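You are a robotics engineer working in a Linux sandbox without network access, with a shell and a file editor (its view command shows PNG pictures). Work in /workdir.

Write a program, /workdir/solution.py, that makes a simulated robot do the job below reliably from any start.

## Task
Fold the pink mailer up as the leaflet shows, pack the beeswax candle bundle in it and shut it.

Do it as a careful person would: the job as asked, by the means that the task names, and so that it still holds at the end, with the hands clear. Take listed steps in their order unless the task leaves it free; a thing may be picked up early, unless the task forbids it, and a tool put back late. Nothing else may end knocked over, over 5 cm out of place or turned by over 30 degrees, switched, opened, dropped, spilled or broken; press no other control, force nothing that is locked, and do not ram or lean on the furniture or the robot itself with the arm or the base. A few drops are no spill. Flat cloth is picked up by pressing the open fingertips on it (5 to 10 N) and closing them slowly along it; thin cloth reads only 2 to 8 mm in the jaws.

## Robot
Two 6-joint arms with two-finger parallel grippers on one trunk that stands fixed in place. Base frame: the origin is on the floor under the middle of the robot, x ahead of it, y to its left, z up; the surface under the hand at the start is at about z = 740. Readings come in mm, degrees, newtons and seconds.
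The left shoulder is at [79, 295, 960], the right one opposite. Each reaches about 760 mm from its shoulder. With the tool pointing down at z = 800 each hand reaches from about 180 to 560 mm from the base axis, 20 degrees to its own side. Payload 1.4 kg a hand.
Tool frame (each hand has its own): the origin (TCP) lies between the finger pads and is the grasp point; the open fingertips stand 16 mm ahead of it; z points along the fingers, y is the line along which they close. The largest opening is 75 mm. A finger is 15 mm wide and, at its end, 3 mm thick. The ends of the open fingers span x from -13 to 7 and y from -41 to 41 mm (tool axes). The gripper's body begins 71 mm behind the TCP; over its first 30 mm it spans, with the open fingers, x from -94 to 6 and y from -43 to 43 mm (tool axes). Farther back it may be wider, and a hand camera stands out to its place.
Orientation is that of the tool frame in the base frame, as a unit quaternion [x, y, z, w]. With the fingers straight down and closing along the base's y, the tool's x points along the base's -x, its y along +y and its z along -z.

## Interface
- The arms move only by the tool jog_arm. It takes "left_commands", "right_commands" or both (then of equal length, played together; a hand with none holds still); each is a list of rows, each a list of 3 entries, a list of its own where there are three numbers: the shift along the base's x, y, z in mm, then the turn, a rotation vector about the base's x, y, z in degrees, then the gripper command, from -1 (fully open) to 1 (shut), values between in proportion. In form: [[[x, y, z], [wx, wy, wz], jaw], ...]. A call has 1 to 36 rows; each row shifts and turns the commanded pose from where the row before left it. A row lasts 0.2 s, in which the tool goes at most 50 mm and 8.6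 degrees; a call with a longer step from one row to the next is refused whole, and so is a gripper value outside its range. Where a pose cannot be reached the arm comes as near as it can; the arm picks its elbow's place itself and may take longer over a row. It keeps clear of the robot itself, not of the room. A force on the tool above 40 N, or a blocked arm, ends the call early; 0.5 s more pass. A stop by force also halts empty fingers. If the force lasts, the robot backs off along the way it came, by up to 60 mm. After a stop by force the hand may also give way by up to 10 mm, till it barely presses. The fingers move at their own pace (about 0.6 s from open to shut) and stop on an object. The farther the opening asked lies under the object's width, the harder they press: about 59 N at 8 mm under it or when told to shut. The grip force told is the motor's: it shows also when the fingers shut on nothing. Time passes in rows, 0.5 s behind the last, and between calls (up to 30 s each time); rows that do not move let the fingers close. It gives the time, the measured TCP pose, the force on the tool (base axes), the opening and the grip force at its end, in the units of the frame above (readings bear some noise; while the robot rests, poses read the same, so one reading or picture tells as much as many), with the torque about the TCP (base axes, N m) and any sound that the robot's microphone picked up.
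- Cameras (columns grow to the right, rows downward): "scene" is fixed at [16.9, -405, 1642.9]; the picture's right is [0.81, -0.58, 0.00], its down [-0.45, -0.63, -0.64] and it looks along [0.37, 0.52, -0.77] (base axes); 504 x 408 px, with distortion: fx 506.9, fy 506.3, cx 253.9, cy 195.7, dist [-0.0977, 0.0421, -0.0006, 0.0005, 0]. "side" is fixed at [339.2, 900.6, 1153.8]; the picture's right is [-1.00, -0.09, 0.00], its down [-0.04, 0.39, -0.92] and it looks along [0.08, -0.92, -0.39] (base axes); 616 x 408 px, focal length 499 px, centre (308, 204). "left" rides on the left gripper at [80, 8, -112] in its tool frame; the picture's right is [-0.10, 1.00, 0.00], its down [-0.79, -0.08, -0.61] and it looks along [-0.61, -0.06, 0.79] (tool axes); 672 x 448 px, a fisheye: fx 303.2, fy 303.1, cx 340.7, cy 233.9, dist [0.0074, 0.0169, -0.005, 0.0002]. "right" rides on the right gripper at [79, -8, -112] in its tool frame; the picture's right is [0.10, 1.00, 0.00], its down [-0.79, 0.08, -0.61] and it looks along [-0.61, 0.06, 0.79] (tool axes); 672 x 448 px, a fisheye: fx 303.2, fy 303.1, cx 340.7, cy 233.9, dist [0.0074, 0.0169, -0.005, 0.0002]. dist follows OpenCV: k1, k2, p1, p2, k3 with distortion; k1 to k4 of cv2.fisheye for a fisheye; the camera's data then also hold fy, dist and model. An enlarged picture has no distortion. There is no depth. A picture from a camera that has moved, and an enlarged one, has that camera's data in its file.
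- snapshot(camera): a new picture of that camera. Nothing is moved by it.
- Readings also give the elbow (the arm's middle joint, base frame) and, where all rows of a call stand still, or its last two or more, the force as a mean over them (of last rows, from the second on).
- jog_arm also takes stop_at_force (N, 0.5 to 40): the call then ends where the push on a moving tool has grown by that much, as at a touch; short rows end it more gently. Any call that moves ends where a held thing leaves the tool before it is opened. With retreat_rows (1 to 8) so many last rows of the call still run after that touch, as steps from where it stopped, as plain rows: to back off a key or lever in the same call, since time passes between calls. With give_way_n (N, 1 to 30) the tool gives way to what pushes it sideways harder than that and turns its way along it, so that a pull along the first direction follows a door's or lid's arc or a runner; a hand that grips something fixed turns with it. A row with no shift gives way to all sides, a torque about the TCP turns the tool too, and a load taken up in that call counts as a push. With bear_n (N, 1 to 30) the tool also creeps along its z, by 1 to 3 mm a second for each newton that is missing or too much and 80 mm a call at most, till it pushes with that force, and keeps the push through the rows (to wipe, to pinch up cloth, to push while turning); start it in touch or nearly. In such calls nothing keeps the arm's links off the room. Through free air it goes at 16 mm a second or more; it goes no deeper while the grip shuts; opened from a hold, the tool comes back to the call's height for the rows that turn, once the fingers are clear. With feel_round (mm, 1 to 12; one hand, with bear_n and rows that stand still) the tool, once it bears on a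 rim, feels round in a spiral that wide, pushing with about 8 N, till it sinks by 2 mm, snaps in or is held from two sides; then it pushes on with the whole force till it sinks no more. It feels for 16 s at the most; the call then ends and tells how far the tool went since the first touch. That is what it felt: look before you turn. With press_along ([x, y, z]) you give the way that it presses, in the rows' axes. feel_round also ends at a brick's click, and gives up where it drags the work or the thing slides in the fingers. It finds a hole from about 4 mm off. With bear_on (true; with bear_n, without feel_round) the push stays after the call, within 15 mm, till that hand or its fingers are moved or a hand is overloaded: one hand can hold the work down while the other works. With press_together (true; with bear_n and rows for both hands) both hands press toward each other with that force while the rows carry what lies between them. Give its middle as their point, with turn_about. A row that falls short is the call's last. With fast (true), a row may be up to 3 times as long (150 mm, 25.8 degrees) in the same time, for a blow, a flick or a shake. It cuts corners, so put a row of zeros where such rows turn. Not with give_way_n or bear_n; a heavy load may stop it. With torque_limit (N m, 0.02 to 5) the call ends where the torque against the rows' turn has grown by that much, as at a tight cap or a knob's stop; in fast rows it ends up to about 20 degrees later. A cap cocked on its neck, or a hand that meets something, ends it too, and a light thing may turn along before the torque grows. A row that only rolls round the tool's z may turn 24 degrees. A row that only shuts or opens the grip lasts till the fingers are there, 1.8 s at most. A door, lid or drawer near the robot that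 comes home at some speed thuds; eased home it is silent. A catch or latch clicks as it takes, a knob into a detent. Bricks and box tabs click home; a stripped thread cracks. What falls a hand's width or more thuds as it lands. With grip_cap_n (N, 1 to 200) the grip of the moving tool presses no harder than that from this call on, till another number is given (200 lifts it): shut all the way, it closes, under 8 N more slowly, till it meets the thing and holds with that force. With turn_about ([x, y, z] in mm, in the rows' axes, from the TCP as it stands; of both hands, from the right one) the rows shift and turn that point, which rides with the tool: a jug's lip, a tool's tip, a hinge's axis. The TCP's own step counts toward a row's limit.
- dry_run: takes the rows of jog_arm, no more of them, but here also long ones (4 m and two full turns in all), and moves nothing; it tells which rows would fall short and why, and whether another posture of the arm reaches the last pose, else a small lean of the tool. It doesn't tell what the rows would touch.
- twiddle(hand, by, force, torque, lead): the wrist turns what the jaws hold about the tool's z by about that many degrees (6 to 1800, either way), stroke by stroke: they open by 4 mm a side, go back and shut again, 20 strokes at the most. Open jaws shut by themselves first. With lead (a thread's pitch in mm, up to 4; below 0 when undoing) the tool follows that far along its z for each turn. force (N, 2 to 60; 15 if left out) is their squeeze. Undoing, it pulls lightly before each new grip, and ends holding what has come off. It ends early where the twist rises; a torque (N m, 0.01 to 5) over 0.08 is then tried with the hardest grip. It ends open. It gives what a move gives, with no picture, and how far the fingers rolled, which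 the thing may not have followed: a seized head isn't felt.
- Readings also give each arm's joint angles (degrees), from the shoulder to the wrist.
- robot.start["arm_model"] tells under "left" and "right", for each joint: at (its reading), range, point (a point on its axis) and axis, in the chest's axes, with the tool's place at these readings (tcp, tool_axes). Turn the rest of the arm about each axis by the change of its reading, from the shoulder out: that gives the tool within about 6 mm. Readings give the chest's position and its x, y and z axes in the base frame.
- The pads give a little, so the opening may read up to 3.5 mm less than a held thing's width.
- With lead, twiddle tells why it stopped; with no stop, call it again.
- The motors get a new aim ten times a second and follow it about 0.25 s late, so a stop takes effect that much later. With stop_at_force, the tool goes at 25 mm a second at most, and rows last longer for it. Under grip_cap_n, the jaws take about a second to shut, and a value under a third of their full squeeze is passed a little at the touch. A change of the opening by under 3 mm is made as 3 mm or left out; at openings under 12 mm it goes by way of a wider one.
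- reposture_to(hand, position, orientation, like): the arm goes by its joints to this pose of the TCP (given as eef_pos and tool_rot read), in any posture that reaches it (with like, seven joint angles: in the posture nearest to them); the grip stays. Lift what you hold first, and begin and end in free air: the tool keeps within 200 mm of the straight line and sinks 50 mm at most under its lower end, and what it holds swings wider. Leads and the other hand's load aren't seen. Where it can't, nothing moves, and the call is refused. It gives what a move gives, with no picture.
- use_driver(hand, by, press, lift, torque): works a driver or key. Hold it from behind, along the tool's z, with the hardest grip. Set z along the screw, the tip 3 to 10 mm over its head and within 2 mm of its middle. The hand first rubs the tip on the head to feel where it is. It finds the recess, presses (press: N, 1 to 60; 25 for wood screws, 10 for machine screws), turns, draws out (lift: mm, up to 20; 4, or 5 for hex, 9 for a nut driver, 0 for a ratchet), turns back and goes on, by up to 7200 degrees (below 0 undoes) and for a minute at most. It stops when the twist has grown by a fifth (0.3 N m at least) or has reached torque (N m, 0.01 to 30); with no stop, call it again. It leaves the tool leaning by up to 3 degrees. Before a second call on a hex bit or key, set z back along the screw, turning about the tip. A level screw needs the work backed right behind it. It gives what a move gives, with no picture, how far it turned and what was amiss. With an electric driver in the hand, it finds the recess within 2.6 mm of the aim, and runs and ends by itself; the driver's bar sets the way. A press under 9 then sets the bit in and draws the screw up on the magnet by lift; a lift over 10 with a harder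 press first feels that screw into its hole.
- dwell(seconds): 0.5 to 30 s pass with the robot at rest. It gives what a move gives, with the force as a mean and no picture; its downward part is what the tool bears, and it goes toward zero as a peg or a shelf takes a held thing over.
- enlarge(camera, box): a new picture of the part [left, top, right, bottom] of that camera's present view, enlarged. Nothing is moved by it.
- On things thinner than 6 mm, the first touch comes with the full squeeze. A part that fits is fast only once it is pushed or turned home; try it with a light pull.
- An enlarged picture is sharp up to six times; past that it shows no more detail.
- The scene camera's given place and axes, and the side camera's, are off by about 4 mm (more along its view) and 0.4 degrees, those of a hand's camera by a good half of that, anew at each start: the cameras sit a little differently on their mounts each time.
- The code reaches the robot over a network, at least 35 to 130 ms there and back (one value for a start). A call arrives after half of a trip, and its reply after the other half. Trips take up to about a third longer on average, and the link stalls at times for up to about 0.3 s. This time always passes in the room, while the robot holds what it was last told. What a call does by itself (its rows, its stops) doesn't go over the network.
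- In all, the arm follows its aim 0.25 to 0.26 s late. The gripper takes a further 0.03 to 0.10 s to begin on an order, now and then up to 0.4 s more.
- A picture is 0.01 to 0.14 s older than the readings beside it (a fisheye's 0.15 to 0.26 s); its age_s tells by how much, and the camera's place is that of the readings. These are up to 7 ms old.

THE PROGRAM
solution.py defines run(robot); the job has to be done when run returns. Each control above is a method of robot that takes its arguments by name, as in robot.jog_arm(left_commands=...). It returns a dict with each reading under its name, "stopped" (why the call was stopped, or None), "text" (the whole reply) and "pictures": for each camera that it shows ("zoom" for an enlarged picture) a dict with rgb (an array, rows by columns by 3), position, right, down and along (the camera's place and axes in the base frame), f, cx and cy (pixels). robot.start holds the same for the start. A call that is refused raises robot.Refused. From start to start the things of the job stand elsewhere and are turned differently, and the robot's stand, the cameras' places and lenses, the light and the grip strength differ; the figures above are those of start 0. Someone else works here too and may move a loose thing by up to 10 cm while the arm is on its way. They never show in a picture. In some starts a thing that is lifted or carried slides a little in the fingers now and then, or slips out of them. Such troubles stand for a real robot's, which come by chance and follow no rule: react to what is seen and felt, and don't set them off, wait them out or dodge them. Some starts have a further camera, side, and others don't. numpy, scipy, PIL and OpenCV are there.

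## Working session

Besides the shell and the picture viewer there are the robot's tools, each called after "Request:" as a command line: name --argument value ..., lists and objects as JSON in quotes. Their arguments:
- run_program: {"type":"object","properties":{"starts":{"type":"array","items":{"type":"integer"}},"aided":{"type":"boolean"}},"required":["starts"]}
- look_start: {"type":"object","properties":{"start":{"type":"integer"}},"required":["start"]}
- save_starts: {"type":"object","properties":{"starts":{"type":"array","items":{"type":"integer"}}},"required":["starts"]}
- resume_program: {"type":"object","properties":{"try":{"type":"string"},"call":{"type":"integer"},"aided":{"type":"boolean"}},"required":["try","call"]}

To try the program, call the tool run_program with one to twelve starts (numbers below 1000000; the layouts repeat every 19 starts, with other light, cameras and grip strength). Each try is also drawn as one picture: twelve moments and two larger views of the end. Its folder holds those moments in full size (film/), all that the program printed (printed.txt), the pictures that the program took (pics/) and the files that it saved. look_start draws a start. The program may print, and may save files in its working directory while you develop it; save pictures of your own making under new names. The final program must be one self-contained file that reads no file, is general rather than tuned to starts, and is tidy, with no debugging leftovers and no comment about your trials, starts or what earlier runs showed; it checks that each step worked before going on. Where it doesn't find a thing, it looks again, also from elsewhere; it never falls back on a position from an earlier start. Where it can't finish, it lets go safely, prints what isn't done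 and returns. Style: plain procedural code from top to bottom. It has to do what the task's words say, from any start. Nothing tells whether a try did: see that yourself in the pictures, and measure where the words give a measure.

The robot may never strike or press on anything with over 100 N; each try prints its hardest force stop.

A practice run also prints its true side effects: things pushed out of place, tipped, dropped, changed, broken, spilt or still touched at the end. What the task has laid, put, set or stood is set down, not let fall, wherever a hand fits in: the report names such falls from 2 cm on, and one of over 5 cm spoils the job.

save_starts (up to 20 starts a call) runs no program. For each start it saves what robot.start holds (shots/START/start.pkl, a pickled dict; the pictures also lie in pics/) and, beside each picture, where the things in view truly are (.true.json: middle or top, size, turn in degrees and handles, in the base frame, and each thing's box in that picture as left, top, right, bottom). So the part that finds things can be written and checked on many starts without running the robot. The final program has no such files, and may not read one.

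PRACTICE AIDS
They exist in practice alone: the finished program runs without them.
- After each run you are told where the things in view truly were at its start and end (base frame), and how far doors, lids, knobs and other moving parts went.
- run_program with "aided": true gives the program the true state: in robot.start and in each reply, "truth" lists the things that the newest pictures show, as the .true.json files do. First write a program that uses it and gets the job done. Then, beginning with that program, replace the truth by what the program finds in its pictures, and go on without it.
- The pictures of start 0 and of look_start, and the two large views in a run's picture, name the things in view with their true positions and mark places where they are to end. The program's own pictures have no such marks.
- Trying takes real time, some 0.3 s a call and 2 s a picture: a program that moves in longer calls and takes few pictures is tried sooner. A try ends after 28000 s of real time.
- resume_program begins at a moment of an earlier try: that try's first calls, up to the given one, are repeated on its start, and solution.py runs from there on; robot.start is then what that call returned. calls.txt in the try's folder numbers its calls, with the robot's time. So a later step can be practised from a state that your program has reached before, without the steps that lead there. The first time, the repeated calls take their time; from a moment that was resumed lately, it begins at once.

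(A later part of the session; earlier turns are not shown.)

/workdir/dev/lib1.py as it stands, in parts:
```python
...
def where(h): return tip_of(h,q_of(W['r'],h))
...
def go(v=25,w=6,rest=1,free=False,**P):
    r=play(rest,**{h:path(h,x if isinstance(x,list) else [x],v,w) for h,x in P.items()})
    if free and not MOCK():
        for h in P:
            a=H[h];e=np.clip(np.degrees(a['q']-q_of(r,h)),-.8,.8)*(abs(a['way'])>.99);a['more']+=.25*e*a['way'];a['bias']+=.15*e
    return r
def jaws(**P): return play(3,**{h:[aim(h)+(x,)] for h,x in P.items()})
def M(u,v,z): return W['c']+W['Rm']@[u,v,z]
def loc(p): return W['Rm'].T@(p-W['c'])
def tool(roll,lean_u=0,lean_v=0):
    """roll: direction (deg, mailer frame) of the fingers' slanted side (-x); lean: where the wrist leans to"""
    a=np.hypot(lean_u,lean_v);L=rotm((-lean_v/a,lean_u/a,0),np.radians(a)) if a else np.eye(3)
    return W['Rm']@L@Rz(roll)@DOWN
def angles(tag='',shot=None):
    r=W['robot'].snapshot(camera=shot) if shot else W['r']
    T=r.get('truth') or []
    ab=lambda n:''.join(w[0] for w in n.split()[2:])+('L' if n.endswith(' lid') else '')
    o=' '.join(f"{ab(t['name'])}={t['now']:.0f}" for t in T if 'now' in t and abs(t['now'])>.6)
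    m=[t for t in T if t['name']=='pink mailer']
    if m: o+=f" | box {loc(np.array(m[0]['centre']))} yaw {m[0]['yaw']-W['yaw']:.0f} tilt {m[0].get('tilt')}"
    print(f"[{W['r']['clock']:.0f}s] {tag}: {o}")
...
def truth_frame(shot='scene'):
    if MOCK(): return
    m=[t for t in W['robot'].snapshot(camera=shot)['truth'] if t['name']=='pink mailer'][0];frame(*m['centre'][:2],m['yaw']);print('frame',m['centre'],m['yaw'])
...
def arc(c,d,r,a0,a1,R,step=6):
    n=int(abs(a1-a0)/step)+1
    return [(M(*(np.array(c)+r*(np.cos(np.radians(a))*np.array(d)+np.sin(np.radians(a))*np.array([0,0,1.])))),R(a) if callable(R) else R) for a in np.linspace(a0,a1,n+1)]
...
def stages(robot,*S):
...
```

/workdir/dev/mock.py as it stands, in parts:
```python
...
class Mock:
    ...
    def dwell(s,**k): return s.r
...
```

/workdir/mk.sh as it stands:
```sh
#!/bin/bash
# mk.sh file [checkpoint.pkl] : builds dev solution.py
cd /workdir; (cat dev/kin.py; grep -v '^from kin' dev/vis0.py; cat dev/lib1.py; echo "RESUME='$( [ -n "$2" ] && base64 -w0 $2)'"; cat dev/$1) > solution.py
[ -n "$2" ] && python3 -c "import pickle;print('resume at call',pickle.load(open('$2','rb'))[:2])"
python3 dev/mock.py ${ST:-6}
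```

Request:
resume_program --try "016_start6" --call 65 --aided true

```text
start 6: the program ran to its end; ended at 162 s after 19 calls; force stops 0; side effects: mailer is still touched; mailer left roll is still touched; mailer left inner is still touched; picture: runs/030_start6/film.png
truly, at the start (base frame, mm): pink mailer middle [323.0, 268.0, 741.0], turned -90.0 degrees; beeswax candle bundle middle [485.0, -208.0, 757.0], turned -54.0 degrees; pink mailer inside top [327.0, 268.0, 743.0], turned -90.0 degrees; pink mailer front wall middle [244.0, 267.0, 741.0], turned to 0.0 degrees (shut 90.0, open 0.0); pink mailer left front ear middle [244.0, 383.0, 741.0], turned to -0.0 degrees (shut 90.0, open 0.0); pink mailer left outer wall middle [322.0, 389.0, 741.0], turned to -0.0 degrees (shut 90.0, open 0.0); pink mailer back wall middle [403.0, 268.0, 741.0], turned to -0.0 degrees (shut 90.0, open 0.0); pink mailer right front ear middle [246.0, 151.0, 741.0], turned to -0.0 degrees (shut 90.0, open 0.0); pink mailer left wall top middle [322.0, 418.0, 741.0], turned to 0.0 degrees (shut 90.0, open 0.0); pink mailer right outer wall middle [324.0, 146.0, 741.0], turned to -0.0 degrees (shut 90.0, open 0.0); pink mailer left back ear middle [400.0, 384.0, 741.0], turned to 0.0 degrees (shut 90.0, open 0.0); pink mailer left inner wall middle [322.0, 446.0, 741.0], turned to 0.0 degrees (shut 90.0, open 0.0); pink mailer right wall top middle [324.0, 117.0, 741.0], turned to 0.0 degrees (shut 90.0, open 0.0); pink mailer right back ear middle [402.0, 152.0, 741.0], turned to 0.0 degrees (shut 90.0, open 0.0); pink mailer right inner wall middle [324.0, 89.0, 741.0], turned to 0.0 degrees (shut 90.0, open 0.0); pink mailer lid middle [481.0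, 269.0, 741.0], turned to -0.0 degrees (shut 90.0, open 0.0)
truly, at the end (base frame, mm): pink mailer middle [346.0, 31.0, 741.0], turned -83.0 degrees; beeswax candle bundle middle [485.0, -208.0, 757.0], turned -54.0 degrees; pink mailer inside top [350.0, 31.0, 743.0], turned -83.0 degrees; pink mailer left inner wall middle [326.0, 196.0, 767.0], turned to 1.5 degrees (shut 90.0, open 0.0); pink mailer left wall top middle [328.0, 179.0, 744.0], turned to 51.5 degrees (shut 90.0, open 0.0); pink mailer left outer wall middle [331.0, 151.0, 741.0], turned to -0.0 degrees (shut 90.0, open 0.0); pink mailer right outer wall middle [361.0, -90.0, 742.0], turned to 0.0 degrees (shut 90.0, open 0.0); pink mailer right back ear middle [438.0, -75.0, 742.0], turned to 0.0 degrees (shut 90.0, open 0.0); pink mailer right wall top middle [364.0, -118.0, 742.0], turned to 0.0 degrees (shut 90.0, open 0.0); pink mailer left back ear middle [410.0, 155.0, 742.0], turned to 0.3 degrees (shut 90.0, open 0.0); pink mailer left front ear middle [255.0, 136.0, 742.0], turned to -0.0 degrees (shut 90.0, open 0.0); pink mailer back wall middle [425.0, 40.0, 741.0], turned to 0.0 degrees (shut 90.0, open 0.0); pink mailer right inner wall middle [368.0, -147.0, 742.0], turned to 0.0 degrees (shut 90.0, open 0.0); pink mailer right front ear middle [283.0, -94.0, 742.0], turned to 0.0 degrees (shut 90.0, open 0.0); pink mailer front wall middle [268.0, 21.0, 742.0], turned to 0.2 degrees (shut 90.0, open 0.0); pink mailer right lid wing middle [516.0, -52.0, 742.0], turned to 0.0 degrees (shut 90.0, open 0.0)
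truly, parts that move: pink mailer front wall turns from 90 (shut) to 0 (open) degrees: 0 at the start, 0 to 0.2 on the way, 0.2 at the end; pink mailer left front ear turns from 90 (shut) to 0 (open) degrees: -0 at the start, -0 to -0 on the way, -0 at the end; pink mailer left outer wall turns from 90 (shut) to 0 (open) degrees: -0 at the start, -0.1 to 36 on the way, -0 at the end; pink mailer back wall turns from 90 (shut) to 0 (open) degrees: -0 at the start, -0 to -0 on the way, 0 at the end; pink mailer right front ear turns from 90 (shut) to 0 (open) degrees: -0 at the start, -0 to -0 on the way, 0 at the end; pink mailer left wall top turns from 90 (shut) to 0 (open) degrees: 0 at the start, 0 to 89.1 on the way, 51.5 at the end; pink mailer right outer wall turns from 90 (shut) to 0 (open) degrees: -0 at the start, -0 to -0 on the way, 0 at the end; pink mailer left back ear turns from 90 (shut) to 0 (open) degrees: 0 at the start, 0 to 0.3 on the way, 0.3 at the end
[-214.3    0.6    3.4]
[-194.     0.7    4.7][109s] : liw=-2 lwt=16 | box [0.1 1.  1. ] yaw 0 tilt 0
[-190.8    1.1    8.4][111s] : liw=1 lwt=18 | box [0.1 1.  1. ] yaw 0 tilt 0
[-186.6    1.9    9.8][112s] : liw=2 lwt=20 | box [3.3 2.7 1. ] yaw 0 tilt 0
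  !! left turned 9 off
[-176.9    4.6   20.9][114s] : liw=7 lwt=29 | box [6.5 4.3 1. ] yaw 0 tilt 0
== under done, call 75
  !! left turned 13 off
[-178.4    3.8   11.7][116s] 40: liw=4 lwt=22 | box [8.6 5.1 1. ] yaw 0 tilt 0
  !! left turned 12 off
[118s] released: lwt=14 | box [9.6 5.  1. ] yaw 1 tilt 0
[-136.3    0.2   32.1][121s] 60: liw=11 lwt=71 low=10 | box [9.6 5.  1. ] yaw 1 tilt 0
[124s] released: liw=2 lwt=51 | box [9.6 5.  1. ] yaw 1 tilt 0
[-126.8    0.3   34.1][128s] 80: liw=2 lwt=72 low=32 | box [9.6 5.  1. ] yaw 1 tilt 0
[132s] released: liw=2 lwt=53 | box [9.6 5.  1. ] yaw 1 tilt 0
[-121.7    0.5   35.9][137s] 100: liw=2 lwt=89 low=36 | box [9.6 5.  1. ] yaw 1 tilt 0
[141s] released: liw=2 lwt=56 | box [9.6 5.  1. ] yaw 1 tilt 0
[162s] 20s: liw=2 lwt=52 | box [9.6 5.  1. ] yaw 1 tilt 0
== over done, call 84
```

```bash
cd /workdir; cat > dev/e11.py <<'EOF'
def pre(): pass
def hold(): pass
def side(): pass
def side2(): pass
def under(): pass
def over(): pass
def data():
    go(left=[(M(-200,0,30),tool(90,-45,0)),(M(-230,0,70),tool(90,-30,0))],v=10);angles('free',shot='left')
    truth_frame('left');jaws(left=1)
    R=tool(90,-20,0)
    go(left=(M(-215,0,25),R));angles('ready',shot='left')
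    for u,z in((-150,28),(-135,32),(-120,38),(-105,40),(-90,40),(-75,38)):
        go(left=(M(u,0,z),R),v=6);print(loc(where('left')[0]),end='');angles(str(u))
        go(left=[(M(-215,0,25),R)],v=15);angles('   released')
    W['r']=W['robot'].dwell(seconds=25);angles('25s')
def run(robot): stages(robot,pre,hold,side,side2,under,over,data)
EOF
./mk.sh e11.py runs/030_start6/ck_over.pkl
```

```text
resume at call (84, 'over')
mock ok 208
```

Request:
resume_program --try "030_start6" --call 84 --aided true

```text
start 6: the program ran to its end; ended at 235 s after 19 calls; force stops 0; side effects: mailer is still touched; picture: runs/031_start6/film.png
truly, at the start (base frame, mm): pink mailer middle [323.0, 268.0, 741.0], turned -90.0 degrees; beeswax candle bundle middle [485.0, -208.0, 757.0], turned -54.0 degrees; pink mailer inside top [327.0, 268.0, 743.0], turned -90.0 degrees; pink mailer front wall middle [244.0, 267.0, 741.0], turned to 0.0 degrees (shut 90.0, open 0.0); pink mailer left front ear middle [244.0, 383.0, 741.0], turned to -0.0 degrees (shut 90.0, open 0.0); pink mailer left outer wall middle [322.0, 389.0, 741.0], turned to -0.0 degrees (shut 90.0, open 0.0); pink mailer back wall middle [403.0, 268.0, 741.0], turned to -0.0 degrees (shut 90.0, open 0.0); pink mailer right front ear middle [246.0, 151.0, 741.0], turned to -0.0 degrees (shut 90.0, open 0.0); pink mailer left wall top middle [322.0, 418.0, 741.0], turned to 0.0 degrees (shut 90.0, open 0.0); pink mailer right outer wall middle [324.0, 146.0, 741.0], turned to -0.0 degrees (shut 90.0, open 0.0); pink mailer left back ear middle [400.0, 384.0, 741.0], turned to 0.0 degrees (shut 90.0, open 0.0); pink mailer left inner wall middle [322.0, 446.0, 741.0], turned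 to 0.0 degrees (shut 90.0, open 0.0); pink mailer right wall top middle [324.0, 117.0, 741.0], turned to 0.0 degrees (shut 90.0, open 0.0); pink mailer right back ear middle [402.0, 152.0, 741.0], turned to 0.0 degrees (shut 90.0, open 0.0); pink mailer right inner wall middle [324.0, 89.0, 741.0], turned to 0.0 degrees (shut 90.0, open 0.0); pink mailer lid middle [481.0, 269.0, 741.0], turned to -0.0 degrees (shut 90.0, open 0.0)
truly, at the end (base frame, mm): pink mailer middle [347.0, 36.0, 741.0], turned -83.0 degrees; beeswax candle bundle middle [485.0, -208.0, 757.0], turned -54.0 degrees; pink mailer inside top [351.0, 37.0, 743.0], turned -83.0 degrees; pink mailer left inner wall middle [328.0, 195.0, 776.0], turned to -1.1 degrees (shut 90.0, open 0.0); pink mailer right outer wall middle [362.0, -85.0, 742.0], turned to 0.0 degrees (shut 90.0, open 0.0); pink mailer right back ear middle [439.0, -70.0, 742.0], turned to 0.0 degrees (shut 90.0, open 0.0); pink mailer left wall top middle [329.0, 183.0, 751.0], turned to 58.5 degrees (shut 90.0, open 0.0); pink mailer right wall top middle [365.0, -113.0, 742.0], turned to 0.0 degrees (shut 90.0, open 0.0); pink mailer back wall middle [426.0, 46.0, 741.0], turned to 0.0 degrees (shut 90.0, open 0.0); pink mailer left outer wall middle [333.0, 157.0, 744.0], turned to 6.7 degrees (shut 90.0, open 0.0); pink mailer right inner wall middle [368.0, -141.0, 742.0], turned to -0.0 degrees (shut 90.0, open 0.0); pink mailer right front ear middle [283.0, -88.0, 742.0], turned to 0.0 degrees (shut 90.0, open 0.0); pink mailer left front ear middle [256.0, 142.0, 742.0], turned to -0.0 degrees (shut 90.0, open 0.0); pink mailer left back ear middle [411.0, 161.0, 742.0], turned to 0.3 degrees (shut 90.0, open 0.0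); pink mailer front wall middle [268.0, 27.0, 742.0], turned to 0.2 degrees (shut 90.0, open 0.0); pink mailer right lid wing middle [517.0, -47.0, 742.0], turned to 0.0 degrees (shut 90.0, open 0.0)
truly, parts that move: pink mailer front wall turns from 90 (shut) to 0 (open) degrees: 0 at the start, 0 to 0.2 on the way, 0.2 at the end; pink mailer left front ear turns from 90 (shut) to 0 (open) degrees: -0 at the start, -0 to -0 on the way, -0 at the end; pink mailer left outer wall turns from 90 (shut) to 0 (open) degrees: -0 at the start, -0.1 to 36 on the way, 6.7 at the end; pink mailer back wall turns from 90 (shut) to 0 (open) degrees: -0 at the start, -0 to -0 on the way, 0 at the end; pink mailer right front ear turns from 90 (shut) to 0 (open) degrees: -0 at the start, -0 to -0 on the way, 0 at the end; pink mailer left wall top turns from 90 (shut) to 0 (open) degrees: 0 at the start, 0 to 134.7 on the way, 58.5 at the end; pink mailer right outer wall turns from 90 (shut) to 0 (open) degrees: -0 at the start, -0 to -0 on the way, 0 at the end; pink mailer left back ear turns from 90 (shut) to 0 (open) degrees: 0 at the start, 0 to 0.3 on the way, 0.3 at the end
[166s] free: liw=1 lwt=46 low=6 | box [9.6 5.  1. ] yaw 1 tilt 0
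frame [346.0, 31.0, 741.0] -83.0
[169s] ready: liw=1 lwt=46 low=6 | box [-1.   0.1  1. ] yaw 0 tilt 0
[-152.1   -2.3   28. ][173s] -150: liw=4 lwt=68 low=12 | box [-1.   0.1  1. ] yaw 0 tilt 0
[174s]    released: liw=1 lwt=47 low=11 | box [-1.   0.1  1. ] yaw 0 tilt 0
[-145.5   -0.2   27.2][178s] -135: liw=4 lwt=89 low=13 | box [-2.   0.2  1. ] yaw 0 tilt 0
[180s]    released: liw=1 lwt=48 low=11 | box [-2.   0.2  1. ] yaw 0 tilt 0
[-130.8   -1.7   33.4][184s] -120: liw=6 lwt=114 low=25 | box [-1.9  1.2  1. ] yaw 0 tilt 0
[186s]    released: liw=1 lwt=57 low=11 | box [-1.9  1.2  1. ] yaw 0 tilt 0
[-111.     1.6   34.7][191s] -105: liw=7 lwt=130 low=23 | box [-1.9  1.2  1. ] yaw 0 tilt 0
[194s]    released: liw=1 lwt=66 low=6 | box [-1.9  1.2  1. ] yaw 0 tilt 0
[-93.7   1.2  37.5][198s] -90: liw=7 low=20 lwt=135 | box [-2.9  1.4  1. ] yaw 0 tilt 0
[201s]    released: liw=2 lwt=73 low=6 | box [-2.9  1.4  1. ] yaw 0 tilt 0
[-75.9   2.5  35.9][207s] -75: low=10 lwt=75 | box [-2.9  1.4  1. ] yaw 0 tilt 0
[210s]    released: liw=-1 lwt=58 low=7 | box [-3.8  1.5  1. ] yaw 0 tilt 0
[235s] 25s: liw=-1 lwt=58 low=7 | box [-4.8  1.6  1. ] yaw 0 tilt 0
== data done, call 103
```

```bash
cd /workdir
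cat > dev/e12.py <<'EOF'
def pre(): pass
def data(): pass
def data2():
    R=tool(90,-20,0)
    def rel(tag): go(left=[(M(-150,0,40),R),(M(-215,0,35),R)],v=12);angles('   released '+tag)
    go(left=(M(-105,0,36),R),v=8);angles('a')
    for k in range(2): W['r']=W['robot'].dwell(seconds=30)
    angles('60s');rel('')
    for z in(20,12,3):
        go(left=[(M(-120,0,38),R),(M(-108,0,28),R),(M(-110,0,z),R)],v=6);print(loc(where('left')[0]),end='');angles(str(z))
        go(left=(M(-120,0,35),R),v=6);rel('')
    go(left=[(M(-120,0,38),R),(M(-108,0,28),R),(M(-110,0,-3),R)],v=6)
    W['r']=W['robot'].dwell(seconds=30);angles('30s');go(left=(M(-120,0,35),R),v=6);rel('')
    W['r']=W['robot'].dwell(seconds=30);angles('30s later')
def run(robot): stages(robot,pre,data,data2)
EOF
./mk.sh e12.py runs/031_start6/ck_data.pkl
```

```text
resume at call (103, 'data')
mock ok 281
```

Request:
resume_program --try "031_start6" --call 103 --aided true

```text
start 6: the program ran to its end; ended at 404 s after 18 calls; force stops 0; side effects: mailer is still touched; picture: runs/032_start6/film.png
truly, at the start (base frame, mm): pink mailer middle [323.0, 268.0, 741.0], turned -90.0 degrees; beeswax candle bundle middle [485.0, -208.0, 757.0], turned -54.0 degrees; pink mailer inside top [327.0, 268.0, 743.0], turned -90.0 degrees; pink mailer front wall middle [244.0, 267.0, 741.0], turned to 0.0 degrees (shut 90.0, open 0.0); pink mailer left front ear middle [244.0, 383.0, 741.0], turned to -0.0 degrees (shut 90.0, open 0.0); pink mailer left outer wall middle [322.0, 389.0, 741.0], turned to -0.0 degrees (shut 90.0, open 0.0); pink mailer back wall middle [403.0, 268.0, 741.0], turned to -0.0 degrees (shut 90.0, open 0.0); pink mailer right front ear middle [246.0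, 151.0, 741.0], turned to -0.0 degrees (shut 90.0, open 0.0); pink mailer left wall top middle [322.0, 418.0, 741.0], turned to 0.0 degrees (shut 90.0, open 0.0); pink mailer right outer wall middle [324.0, 146.0, 741.0], turned to -0.0 degrees (shut 90.0, open 0.0); pink mailer left back ear middle [400.0, 384.0, 741.0], turned to 0.0 degrees (shut 90.0, open 0.0); pink mailer left inner wall middle [322.0, 446.0, 741.0], turned to 0.0 degrees (shut 90.0, open 0.0); pink mailer right wall top middle [324.0, 117.0, 741.0], turned to 0.0 degrees (shut 90.0, open 0.0); pink mailer right back ear middle [402.0, 152.0, 741.0], turned to 0.0 degrees (shut 90.0, open 0.0); pink mailer right inner wall middle [324.0, 89.0, 741.0], turned to 0.0 degrees (shut 90.0, open 0.0); pink mailer lid middle [481.0, 269.0, 741.0], turned to -0.0 degrees (shut 90.0, open 0.0)
truly, at the end (base frame, mm): pink mailer middle [348.0, 38.0, 741.0], turned -83.0 degrees; beeswax candle bundle middle [485.0, -208.0, 757.0], turned -54.0 degrees; pink mailer inside top [352.0, 39.0, 743.0], turned -83.0 degrees; pink mailer right outer wall middle [362.0, -82.0, 742.0], turned to 0.0 degrees (shut 90.0, open 0.0); pink mailer right back ear middle [439.0, -67.0, 742.0], turned to 0.1 degrees (shut 90.0, open 0.0); pink mailer left inner wall middle [331.0, 174.0, 778.0], turned to 12.5 degrees (shut 90.0, open 0.0); pink mailer left wall top middle [330.0, 183.0, 752.0], turned to 91.3 degrees (shut 90.0, open 0.0); pink mailer right wall top middle [366.0, -111.0, 742.0], turned to -0.0 degrees (shut 90.0, open 0.0); pink mailer back wall middle [427.0, 48.0, 741.0], turned to 0.0 degrees (shut 90.0, open 0.0); pink mailer left outer wall middle [333.0, 159.0, 745.0], turned to 7.5 degrees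 (shut 90.0, open 0.0); pink mailer right inner wall middle [369.0, -139.0, 742.0], turned to -0.0 degrees (shut 90.0, open 0.0); pink mailer right front ear middle [284.0, -86.0, 742.0], turned to -0.0 degrees (shut 90.0, open 0.0); pink mailer left front ear middle [256.0, 144.0, 742.0], turned to -0.0 degrees (shut 90.0, open 0.0); pink mailer front wall middle [269.0, 29.0, 742.0], turned to 0.2 degrees (shut 90.0, open 0.0); pink mailer left back ear middle [411.0, 163.0, 742.0], turned to 0.2 degrees (shut 90.0, open 0.0); pink mailer right lid wing middle [518.0, -45.0, 742.0], turned to 0.0 degrees (shut 90.0, open 0.0)
truly, parts that move: pink mailer front wall turns from 90 (shut) to 0 (open) degrees: 0 at the start, 0 to 0.2 on the way, 0.2 at the end; pink mailer left front ear turns from 90 (shut) to 0 (open) degrees: -0 at the start, -0 to -0 on the way, -0 at the end; pink mailer left outer wall turns from 90 (shut) to 0 (open) degrees: -0 at the start, -0 to 25.3 on the way, 7.5 at the end; pink mailer back wall turns from 90 (shut) to 0 (open) degrees: -0 at the start, -0 to -0 on the way, 0 at the end; pink mailer right front ear turns from 90 (shut) to 0 (open) degrees: -0 at the start, -0 to -0 on the way, -0 at the end; pink mailer left wall top turns from 90 (shut) to 0 (open) degrees: 0 at the start, 0 to 157 on the way, 91.3 at the end; pink mailer right outer wall turns from 90 (shut) to 0 (open) degrees: -0 at the start, -0 to -0 on the way, 0 at the end; pink mailer left back ear turns from 90 (shut) to 0 (open) degrees: 0 at the start, 0 to 0.3 on the way, 0.2 at the end
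[239s] a: liw=6 low=19 lwt=135 | box [-4.8  1.6  1. ] yaw 0 tilt 0
[300s] 60s: liw=6 low=19 lwt=137 | box [-5.8  1.7  1. ] yaw 0 tilt 0
[303s]    released : liw=2 lwt=81 low=6 | box [-5.8  1.7  1. ] yaw 0 tilt 0
[-117.3   -2.8   18.3][308s] 20: liw=6 low=10 lwt=153 | box [-5.8  1.7  1. ] yaw 0 tilt 0
[312s]    released : liw=2 lwt=86 low=7 | box [-5.8  1.7  1. ] yaw 0 tilt 0
[-116.5   -2.3   11.2][318s] 12: liw=12 low=3 lwt=157 | box [-5.8  1.7  1. ] yaw 0 tilt 0
[322s]    released : liw=2 lwt=89 low=7 | box [-5.7  2.7  1. ] yaw 0 tilt 0
[-116.    -3.5    4.8][328s] 3: liw=26 lwt=154 | box [-6.7  2.8  1. ] yaw 0 tilt 0
[332s]    released : liw=10 lwt=91 low=8 | box [-6.7  2.8  1. ] yaw 0 tilt 0
[369s] 30s: liw=26 lwt=154 | box [-6.7  2.8  1. ] yaw 0 tilt 0
[374s]    released : liw=12 lwt=91 low=8 | box [-6.7  2.8  1. ] yaw 0 tilt 0
[404s] 30s later: liw=12 lwt=91 low=8 | box [-6.7  2.8  1. ] yaw 0 tilt 0
== data2 done, call 121
```

```bash
cd /workdir
cat dev/top.py
```

```text
import pickle
from vis0 import *
S=0.4
xs=np.arange(900,-50,-1/S);ys=np.arange(600,-600,-1/S)
X=np.stack(np.broadcast_arrays(xs[:,None],ys[None,:],740.),-1).reshape(-1,3)
ims=[]
for i in range(19):
    s=pickle.load(open(f'../shots/{i}/start.pkl','rb'));p=s['pictures']['scene']
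    xy=project(p,X).reshape(len(xs),len(ys),2)
    im=samp(p['rgb'],xy)[...,::-1].copy()
    P=lambda x,y:(int((600-y)*S),int((900-x)*S))
    for x in range(100,800,100): cv2.line(im,P(x,20),P(x,-20),(0,255,255),1)
    for sg in(1,-1): cv2.circle(im,P(60,300*sg),int(480*S),(255,255,0),1)
    cv2.putText(im,str(i),(10,30),0,1,(0,255,255),2);ims.append(im)
ims.append(ims[0]*0)
cv2.imwrite('../m.png',np.vstack([np.hstack(ims[r*4:r*4+4]) for r in range(5)]))
```

```bash
cd /workdir; ls; wc dev/*.py; cat mk.sh; cat dev/lib1.py
```

```text
dev
geo.py
m.png
mk.sh
mont.py
ov.py
ov0.png
ov10.png
pics
rect.py
rect_raw.png
rect_uv.npy
runs
shots
solution.py
start0
   20    88  1237 dev/an1.py
   38   120  2266 dev/an2.py
   17    56   971 dev/an3.py
   22    42  1148 dev/e1.py
   17    45   887 dev/e10.py
   16    34   681 dev/e11.py
   15    33   753 dev/e12.py
   29    46  1221 dev/e2.py
   16    55  1139 dev/e3.py
   26    39  1039 dev/e4.py
   26    45  1272 dev/e5.py
   20    47  1016 dev/e6.py
   22    40   987 dev/e7.py
   26    49  1248 dev/e8.py
   21    45   969 dev/e9.py
   26    67  1272 dev/e9b.py
   37    91  1864 dev/exp_cal.py
   42   105  2383 dev/kin.py
  150   551  8120 dev/lib1.py
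   29    76  1534 dev/mock.py
   16    35   738 dev/top.py
   57   110  3498 dev/vis0.py
  688  1819 36243 total
#!/bin/bash
# mk.sh file [checkpoint.pkl] : builds dev solution.py
cd /workdir; (cat dev/kin.py; grep -v '^from kin' dev/vis0.py; cat dev/lib1.py; echo "RESUME='$( [ -n "$2" ] && base64 -w0 $2)'"; cat dev/$1) > solution.py
[ -n "$2" ] && python3 -c "import pickle;print('resume at call',pickle.load(open('$2','rb'))[:2])"
python3 dev/mock.py ${ST:-6}
import pickle
np.set_printoptions(precision=1,suppress=True,linewidth=200)
def grav(A,q):
    p,R,Jm,P=fk(A,q,True);tau=np.zeros(6)
    for k,x,m in [(1,(P[1]+P[2])/2,1.5),(2,(P[2]+P[3])/2,1.0),(3,P[4],.45),(4,P[5],.4),(5,p+R@[-44,0,-110],.7)]:
        tau[:k+1]+=(Jm[3:].T*np.cross(x-P,[0,0,-.00981*m])).sum(1)[:k+1]
    return tau
def lead(a):
    tau=grav(a['A'],a['q']);d=np.array([.33,.55,.1,1.0,1.0,.9])+np.array([0,.11,.175,.05,0,0])*abs(tau)+a['more']
    return np.radians(d*a['way']-np.array([0,.03,.04,.15,.25,0])*tau+a['bias'])
TIP=np.array([0,0,16.])
H={};W={}
def setup(robot):
    s=robot.start;W['robot']=robot;W['r']=s
    for h in('left','right'):
        A=W.get('arms',{}).get(h) or arm_of(s,h);q=q_of(s,h)
        H[h]=dict(A=A,cmd=pose_of(s,h),q=q,way=np.zeros(6),more=np.zeros(6),bias=np.zeros(6),off=np.zeros(6),shift=np.zeros(3),jaw=-1.,obs=[],mount=np.zeros(6))
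def tip_of(h,q):
    a=H[h];p,R=fk(a['A'],q+a['off']);return p+a['shift']+R@TIP,R
def where(h): return tip_of(h,q_of(W['r'],h))
def aim(h): return tip_of(h,H[h]['q'])
def solve(h,p,R):
    a=H[h];q=ik(a['A'],p-a['shift']-R@TIP,R)
    if q is None or margin(a['A'],q-a['off'])<1.5: raise RuntimeError(f"unreachable {h} {loc(p)} {None if q is None else np.degrees(q-a['off'])}")
    return q-a['off']
def line(a,b,v=25,w=6):
    r=rv(b[1]@a[1].T);n=int(max(np.linalg.norm(b[0]-a[0])/v,np.degrees(np.linalg.norm(r))/w))+1
    return [(a[0]+(b[0]-a[0])*k/n,Rot.from_rotvec(r*k/n).as_matrix()@a[1]) for k in range(1,n+1)]
def path(h,way,v=25,w=6):
    out=[];a=aim(h)
    for b in way: out+=line(a,b,v,w);a=b
    return out
def rows_of(h,poses):
    a=H[h];rows=[]
    for t in poses:
        if len(t)>2: a['jaw']=t[2]
        q=solve(h,t[0],t[1])
        a['way']=np.clip(a['way']+np.degrees(q-a['q'])*np.array([12,4,5,5,5,5]),-1,1);a['q']=q
        p,R=fk(a['A'],q+lead(a));d=p-a['cmd'][0];w=np.degrees(rv(R@a['cmd'][1].T))
        k=max(1,np.linalg.norm(d)/49,np.linalg.norm(w)/8.5);d/=k;w/=k
        rows.append([d.tolist(),w.tolist(),float(a['jaw'])]);a['cmd']=(a['cmd'][0]+d,Rot.from_rotvec(np.radians(w)).as_matrix()@a['cmd'][1])
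    return rows
def play(rest=1,opts={},**P):
    n=max(len(x) for x in P.values())+rest
    R={h:rows_of(h,x+[x[-1]]*(n-len(x))) for h,x in P.items()}
    for i in range(0,n,36):
        r=W['r']=W['robot'].jog_arm(**{h+'_commands':x[i:i+36] for h,x in R.items()},**opts)
        W['calls']=W.get('calls',0)+1
        ex=[l for l in r['text'].split('\n') if not any(l.startswith(k) for k in('clock','left_','right_','chest','left joints allow','right joints allow','stops so far'))]
        if ex and ex!=['']: print('  !!',r['clock'],ex)
        if r['stopped'] or 'out of reach' in r['text']: raise RuntimeError('stopped')
    for h in P:
        e=np.degrees(np.linalg.norm(rv(where(h)[1]@aim(h)[1].T)))
        if e>8: print(f'  !! {h} turned {e:.0f} off')
    return r
def go(v=25,w=6,rest=1,free=False,**P):
    r=play(rest,**{h:path(h,x if isinstance(x,list) else [x],v,w) for h,x in P.items()})
    if free and not MOCK():
        for h in P:
            a=H[h];e=np.clip(np.degrees(a['q']-q_of(r,h)),-.8,.8)*(abs(a['way'])>.99);a['more']+=.25*e*a['way'];a['bias']+=.15*e
    return r
def jaws(**P): return play(3,**{h:[aim(h)+(x,)] for h,x in P.items()})
def M(u,v,z): return W['c']+W['Rm']@[u,v,z]
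def loc(p): return W['Rm'].T@(p-W['c'])
def tool(roll,lean_u=0,lean_v=0):
    """roll: direction (deg, mailer frame) of the fingers' slanted side (-x); lean: where the wrist leans to"""
    a=np.hypot(lean_u,lean_v);L=rotm((-lean_v/a,lean_u/a,0),np.radians(a)) if a else np.eye(3)
    return W['Rm']@L@Rz(roll)@DOWN
def angles(tag='',shot=None):
    r=W['robot'].snapshot(camera=shot) if shot else W['r']
    T=r.get('truth') or []
    ab=lambda n:''.join(w[0] for w in n.split()[2:])+('L' if n.endswith(' lid') else '')
    o=' '.join(f"{ab(t['name'])}={t['now']:.0f}" for t in T if 'now' in t and abs(t['now'])>.6)
    m=[t for t in T if t['name']=='pink mailer']
    if m: o+=f" | box {loc(np.array(m[0]['centre']))} yaw {m[0]['yaw']-W['yaw']:.0f} tilt {m[0].get('tilt')}"
    print(f"[{W['r']['clock']:.0f}s] {tag}: {o}")
def err(h,tag=''):
    print(f"   {tag} {h} aim {loc(aim(h)[0])} err {W['Rm'].T@(where(h)[0]-aim(h)[0])} F {W['Rm'].T@W['r'][h+'_ft_force']} w {W['r'][h+'_gripper_width']}")
def observe(h):
    if MOCK(): return
    pic=W['robot'].snapshot(camera=h)['pictures'][h];f=fit_cam(pic,M(0,0,2.6),W['yaw'])
    if f: H[h]['obs'].append((q_of(W['r'],h),pose_of(W['r'],h),pic['position'],f[1]))
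def MOCK(): return getattr(W['robot'],'mock',0) is True
def calibrate(h):
    if MOCK(): return
    a=H[h];Ms=[];Y=[];Wt=np.array([1,1,1,4,4,4.])
    for q,(p,R),pc,x in a['obs']:
        G=fk(a['A'],q,True)[2];G[:3]+=np.cross(G[3:].T,pc-p).T;G[:3]*=np.pi/180
        m=np.zeros((6,6));m[:3,:3]=R;m[3:,3:]=R
        Ms.append(np.hstack([G,m,np.eye(6)[:,:3]])*Wt[:,None]);Y.append(x*Wt)
    Mx=np.vstack(Ms);y=np.hstack(Y);pr=np.r_[1,.6,.5,.5,.7,.7,[.6]*3,[6]*3,.25,.6,.6]
    x=np.linalg.solve(Mx.T@Mx+np.diag(pr**2),Mx.T@y)
    a['off']=np.radians(x[:6]);a['mount']=x[6:12];a['shift']=x[12:]
    print('cal',h,len(Y),x,'res',(y-Mx@x).std().round(2))
YAWS={-23:-23.12,-91:-90.62,-82:-81.94,-90:-89.62}
def park(h):
    sg=1 if h=='left' else -1
    return np.array([270,sg*400.,940]),Rz(sg*10)@DOWN
def frame(x,y,yaw): W['yaw']=yaw;W['Rm']=Rz(yaw);W['c']=np.array([x,y,740.])
def truth_frame(shot='scene'):
    if MOCK(): return
    m=[t for t in W['robot'].snapshot(camera=shot)['truth'] if t['name']=='pink mailer'][0];frame(*m['centre'][:2],m['yaw']);print('frame',m['centre'],m['yaw'])
def calib_views(h):
    sg=1 if h=='left' else -1;H[h]['obs']=[]
    for (u,v,z,roll,lu,lv) in[(-40,-20,110,90,0,-10),(-60,-40,90,20,-20,-20),(-30,10,100,130,0,-20),(-80,20,130,70,-25,0)]:
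        go(free=True,rest=2,**{h:(M(sg*u,v,z),tool(90+sg*(roll-90),sg*lu,lv))});observe(h)
    calibrate(h)
def save():
    if not MOCK(): print('STATE',W['r']['clock'],repr({h:(np.round(np.degrees(H[h]['off']),2).tolist(),np.round(H[h]['shift'],1).tolist()) for h in H}))
def arc(c,d,r,a0,a1,R,step=6):
    n=int(abs(a1-a0)/step)+1
    return [(M(*(np.array(c)+r*(np.cos(np.radians(a))*np.array(d)+np.sin(np.radians(a))*np.array([0,0,1.])))),R(a) if callable(R) else R) for a in np.linspace(a0,a1,n+1)]
class Counted:
    def __init__(s,r,n): s.r=r;s.n=n
    def __getattr__(s,k):
        f=getattr(s.r,k)
        if not callable(f) or k=='Refused': return f
        def g(**a):
            s.n+=1;return f(**a)
        return g
def stages(robot,*S):
    import base64
    ck=pickle.loads(base64.b64decode(RESUME)) if RESUME else None
    robot=Counted(robot,ck[0] if ck else 0)
    if ck:
        H.update(ck[2]);W.update(ck[3]);W['robot']=robot;W['r']=robot.start if 'left_eef_pos' in robot.start and not MOCK() else W['r']
        if MOCK(): robot.r.P={h:H[h]['cmd'] for h in H};robot.r.r=dict(W['r'],truth=[])
        S=S[[f.__name__ for f in S].index(ck[1])+1:]
    else: setup(robot)
    for f in S:
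        f()
        if not MOCK():
            pickle.dump((robot.n,f.__name__,H,{k:({a:b for a,b in v.items() if a!='pictures'} if k=='r' else v) for k,v in W.items() if k!='robot'}),open(f'ck_{f.__name__}.pkl','wb'));print(f'== {f.__name__} done, call {robot.n}')
def at(p,R,off): return (M(*p)-R@np.array(off,float),R)
def pt(h,off):
    p,R=where(h);return loc(p+R@np.array(off,float))
def touch(h,p,R,off,z0=7,step=1.5,lim=1.8):
    go(free=True,v=8,**{h:at((p[0],p[1],z0),R,off)});e0=pt(h,off)[2]-z0;z=z0
    while z>-8:
        z-=step;go(**{h:at((p[0],p[1],z),R,off)});m=pt(h,off)[2]
        print(f'     z {z:.1f} meas {m:.1f} F {W["r"][h+"_ft_force"]}')
        if m-z-e0>lim or (MOCK() and z<0): return m
    return z
def fing(R,d): return np.array([0,37.5,0])*np.sign((W['Rm'].T@R[:,1])@d)
def tr(name,shot=None):
    if MOCK(): return 30
    for cam in ([shot] if shot else [])+[None,'left','right','scene','side']:
        r=W['robot'].snapshot(camera=cam) if cam else W['r']
        for t in r.get('truth') or []:
            if t['name']=='pink mailer '+name: return t['now']
```

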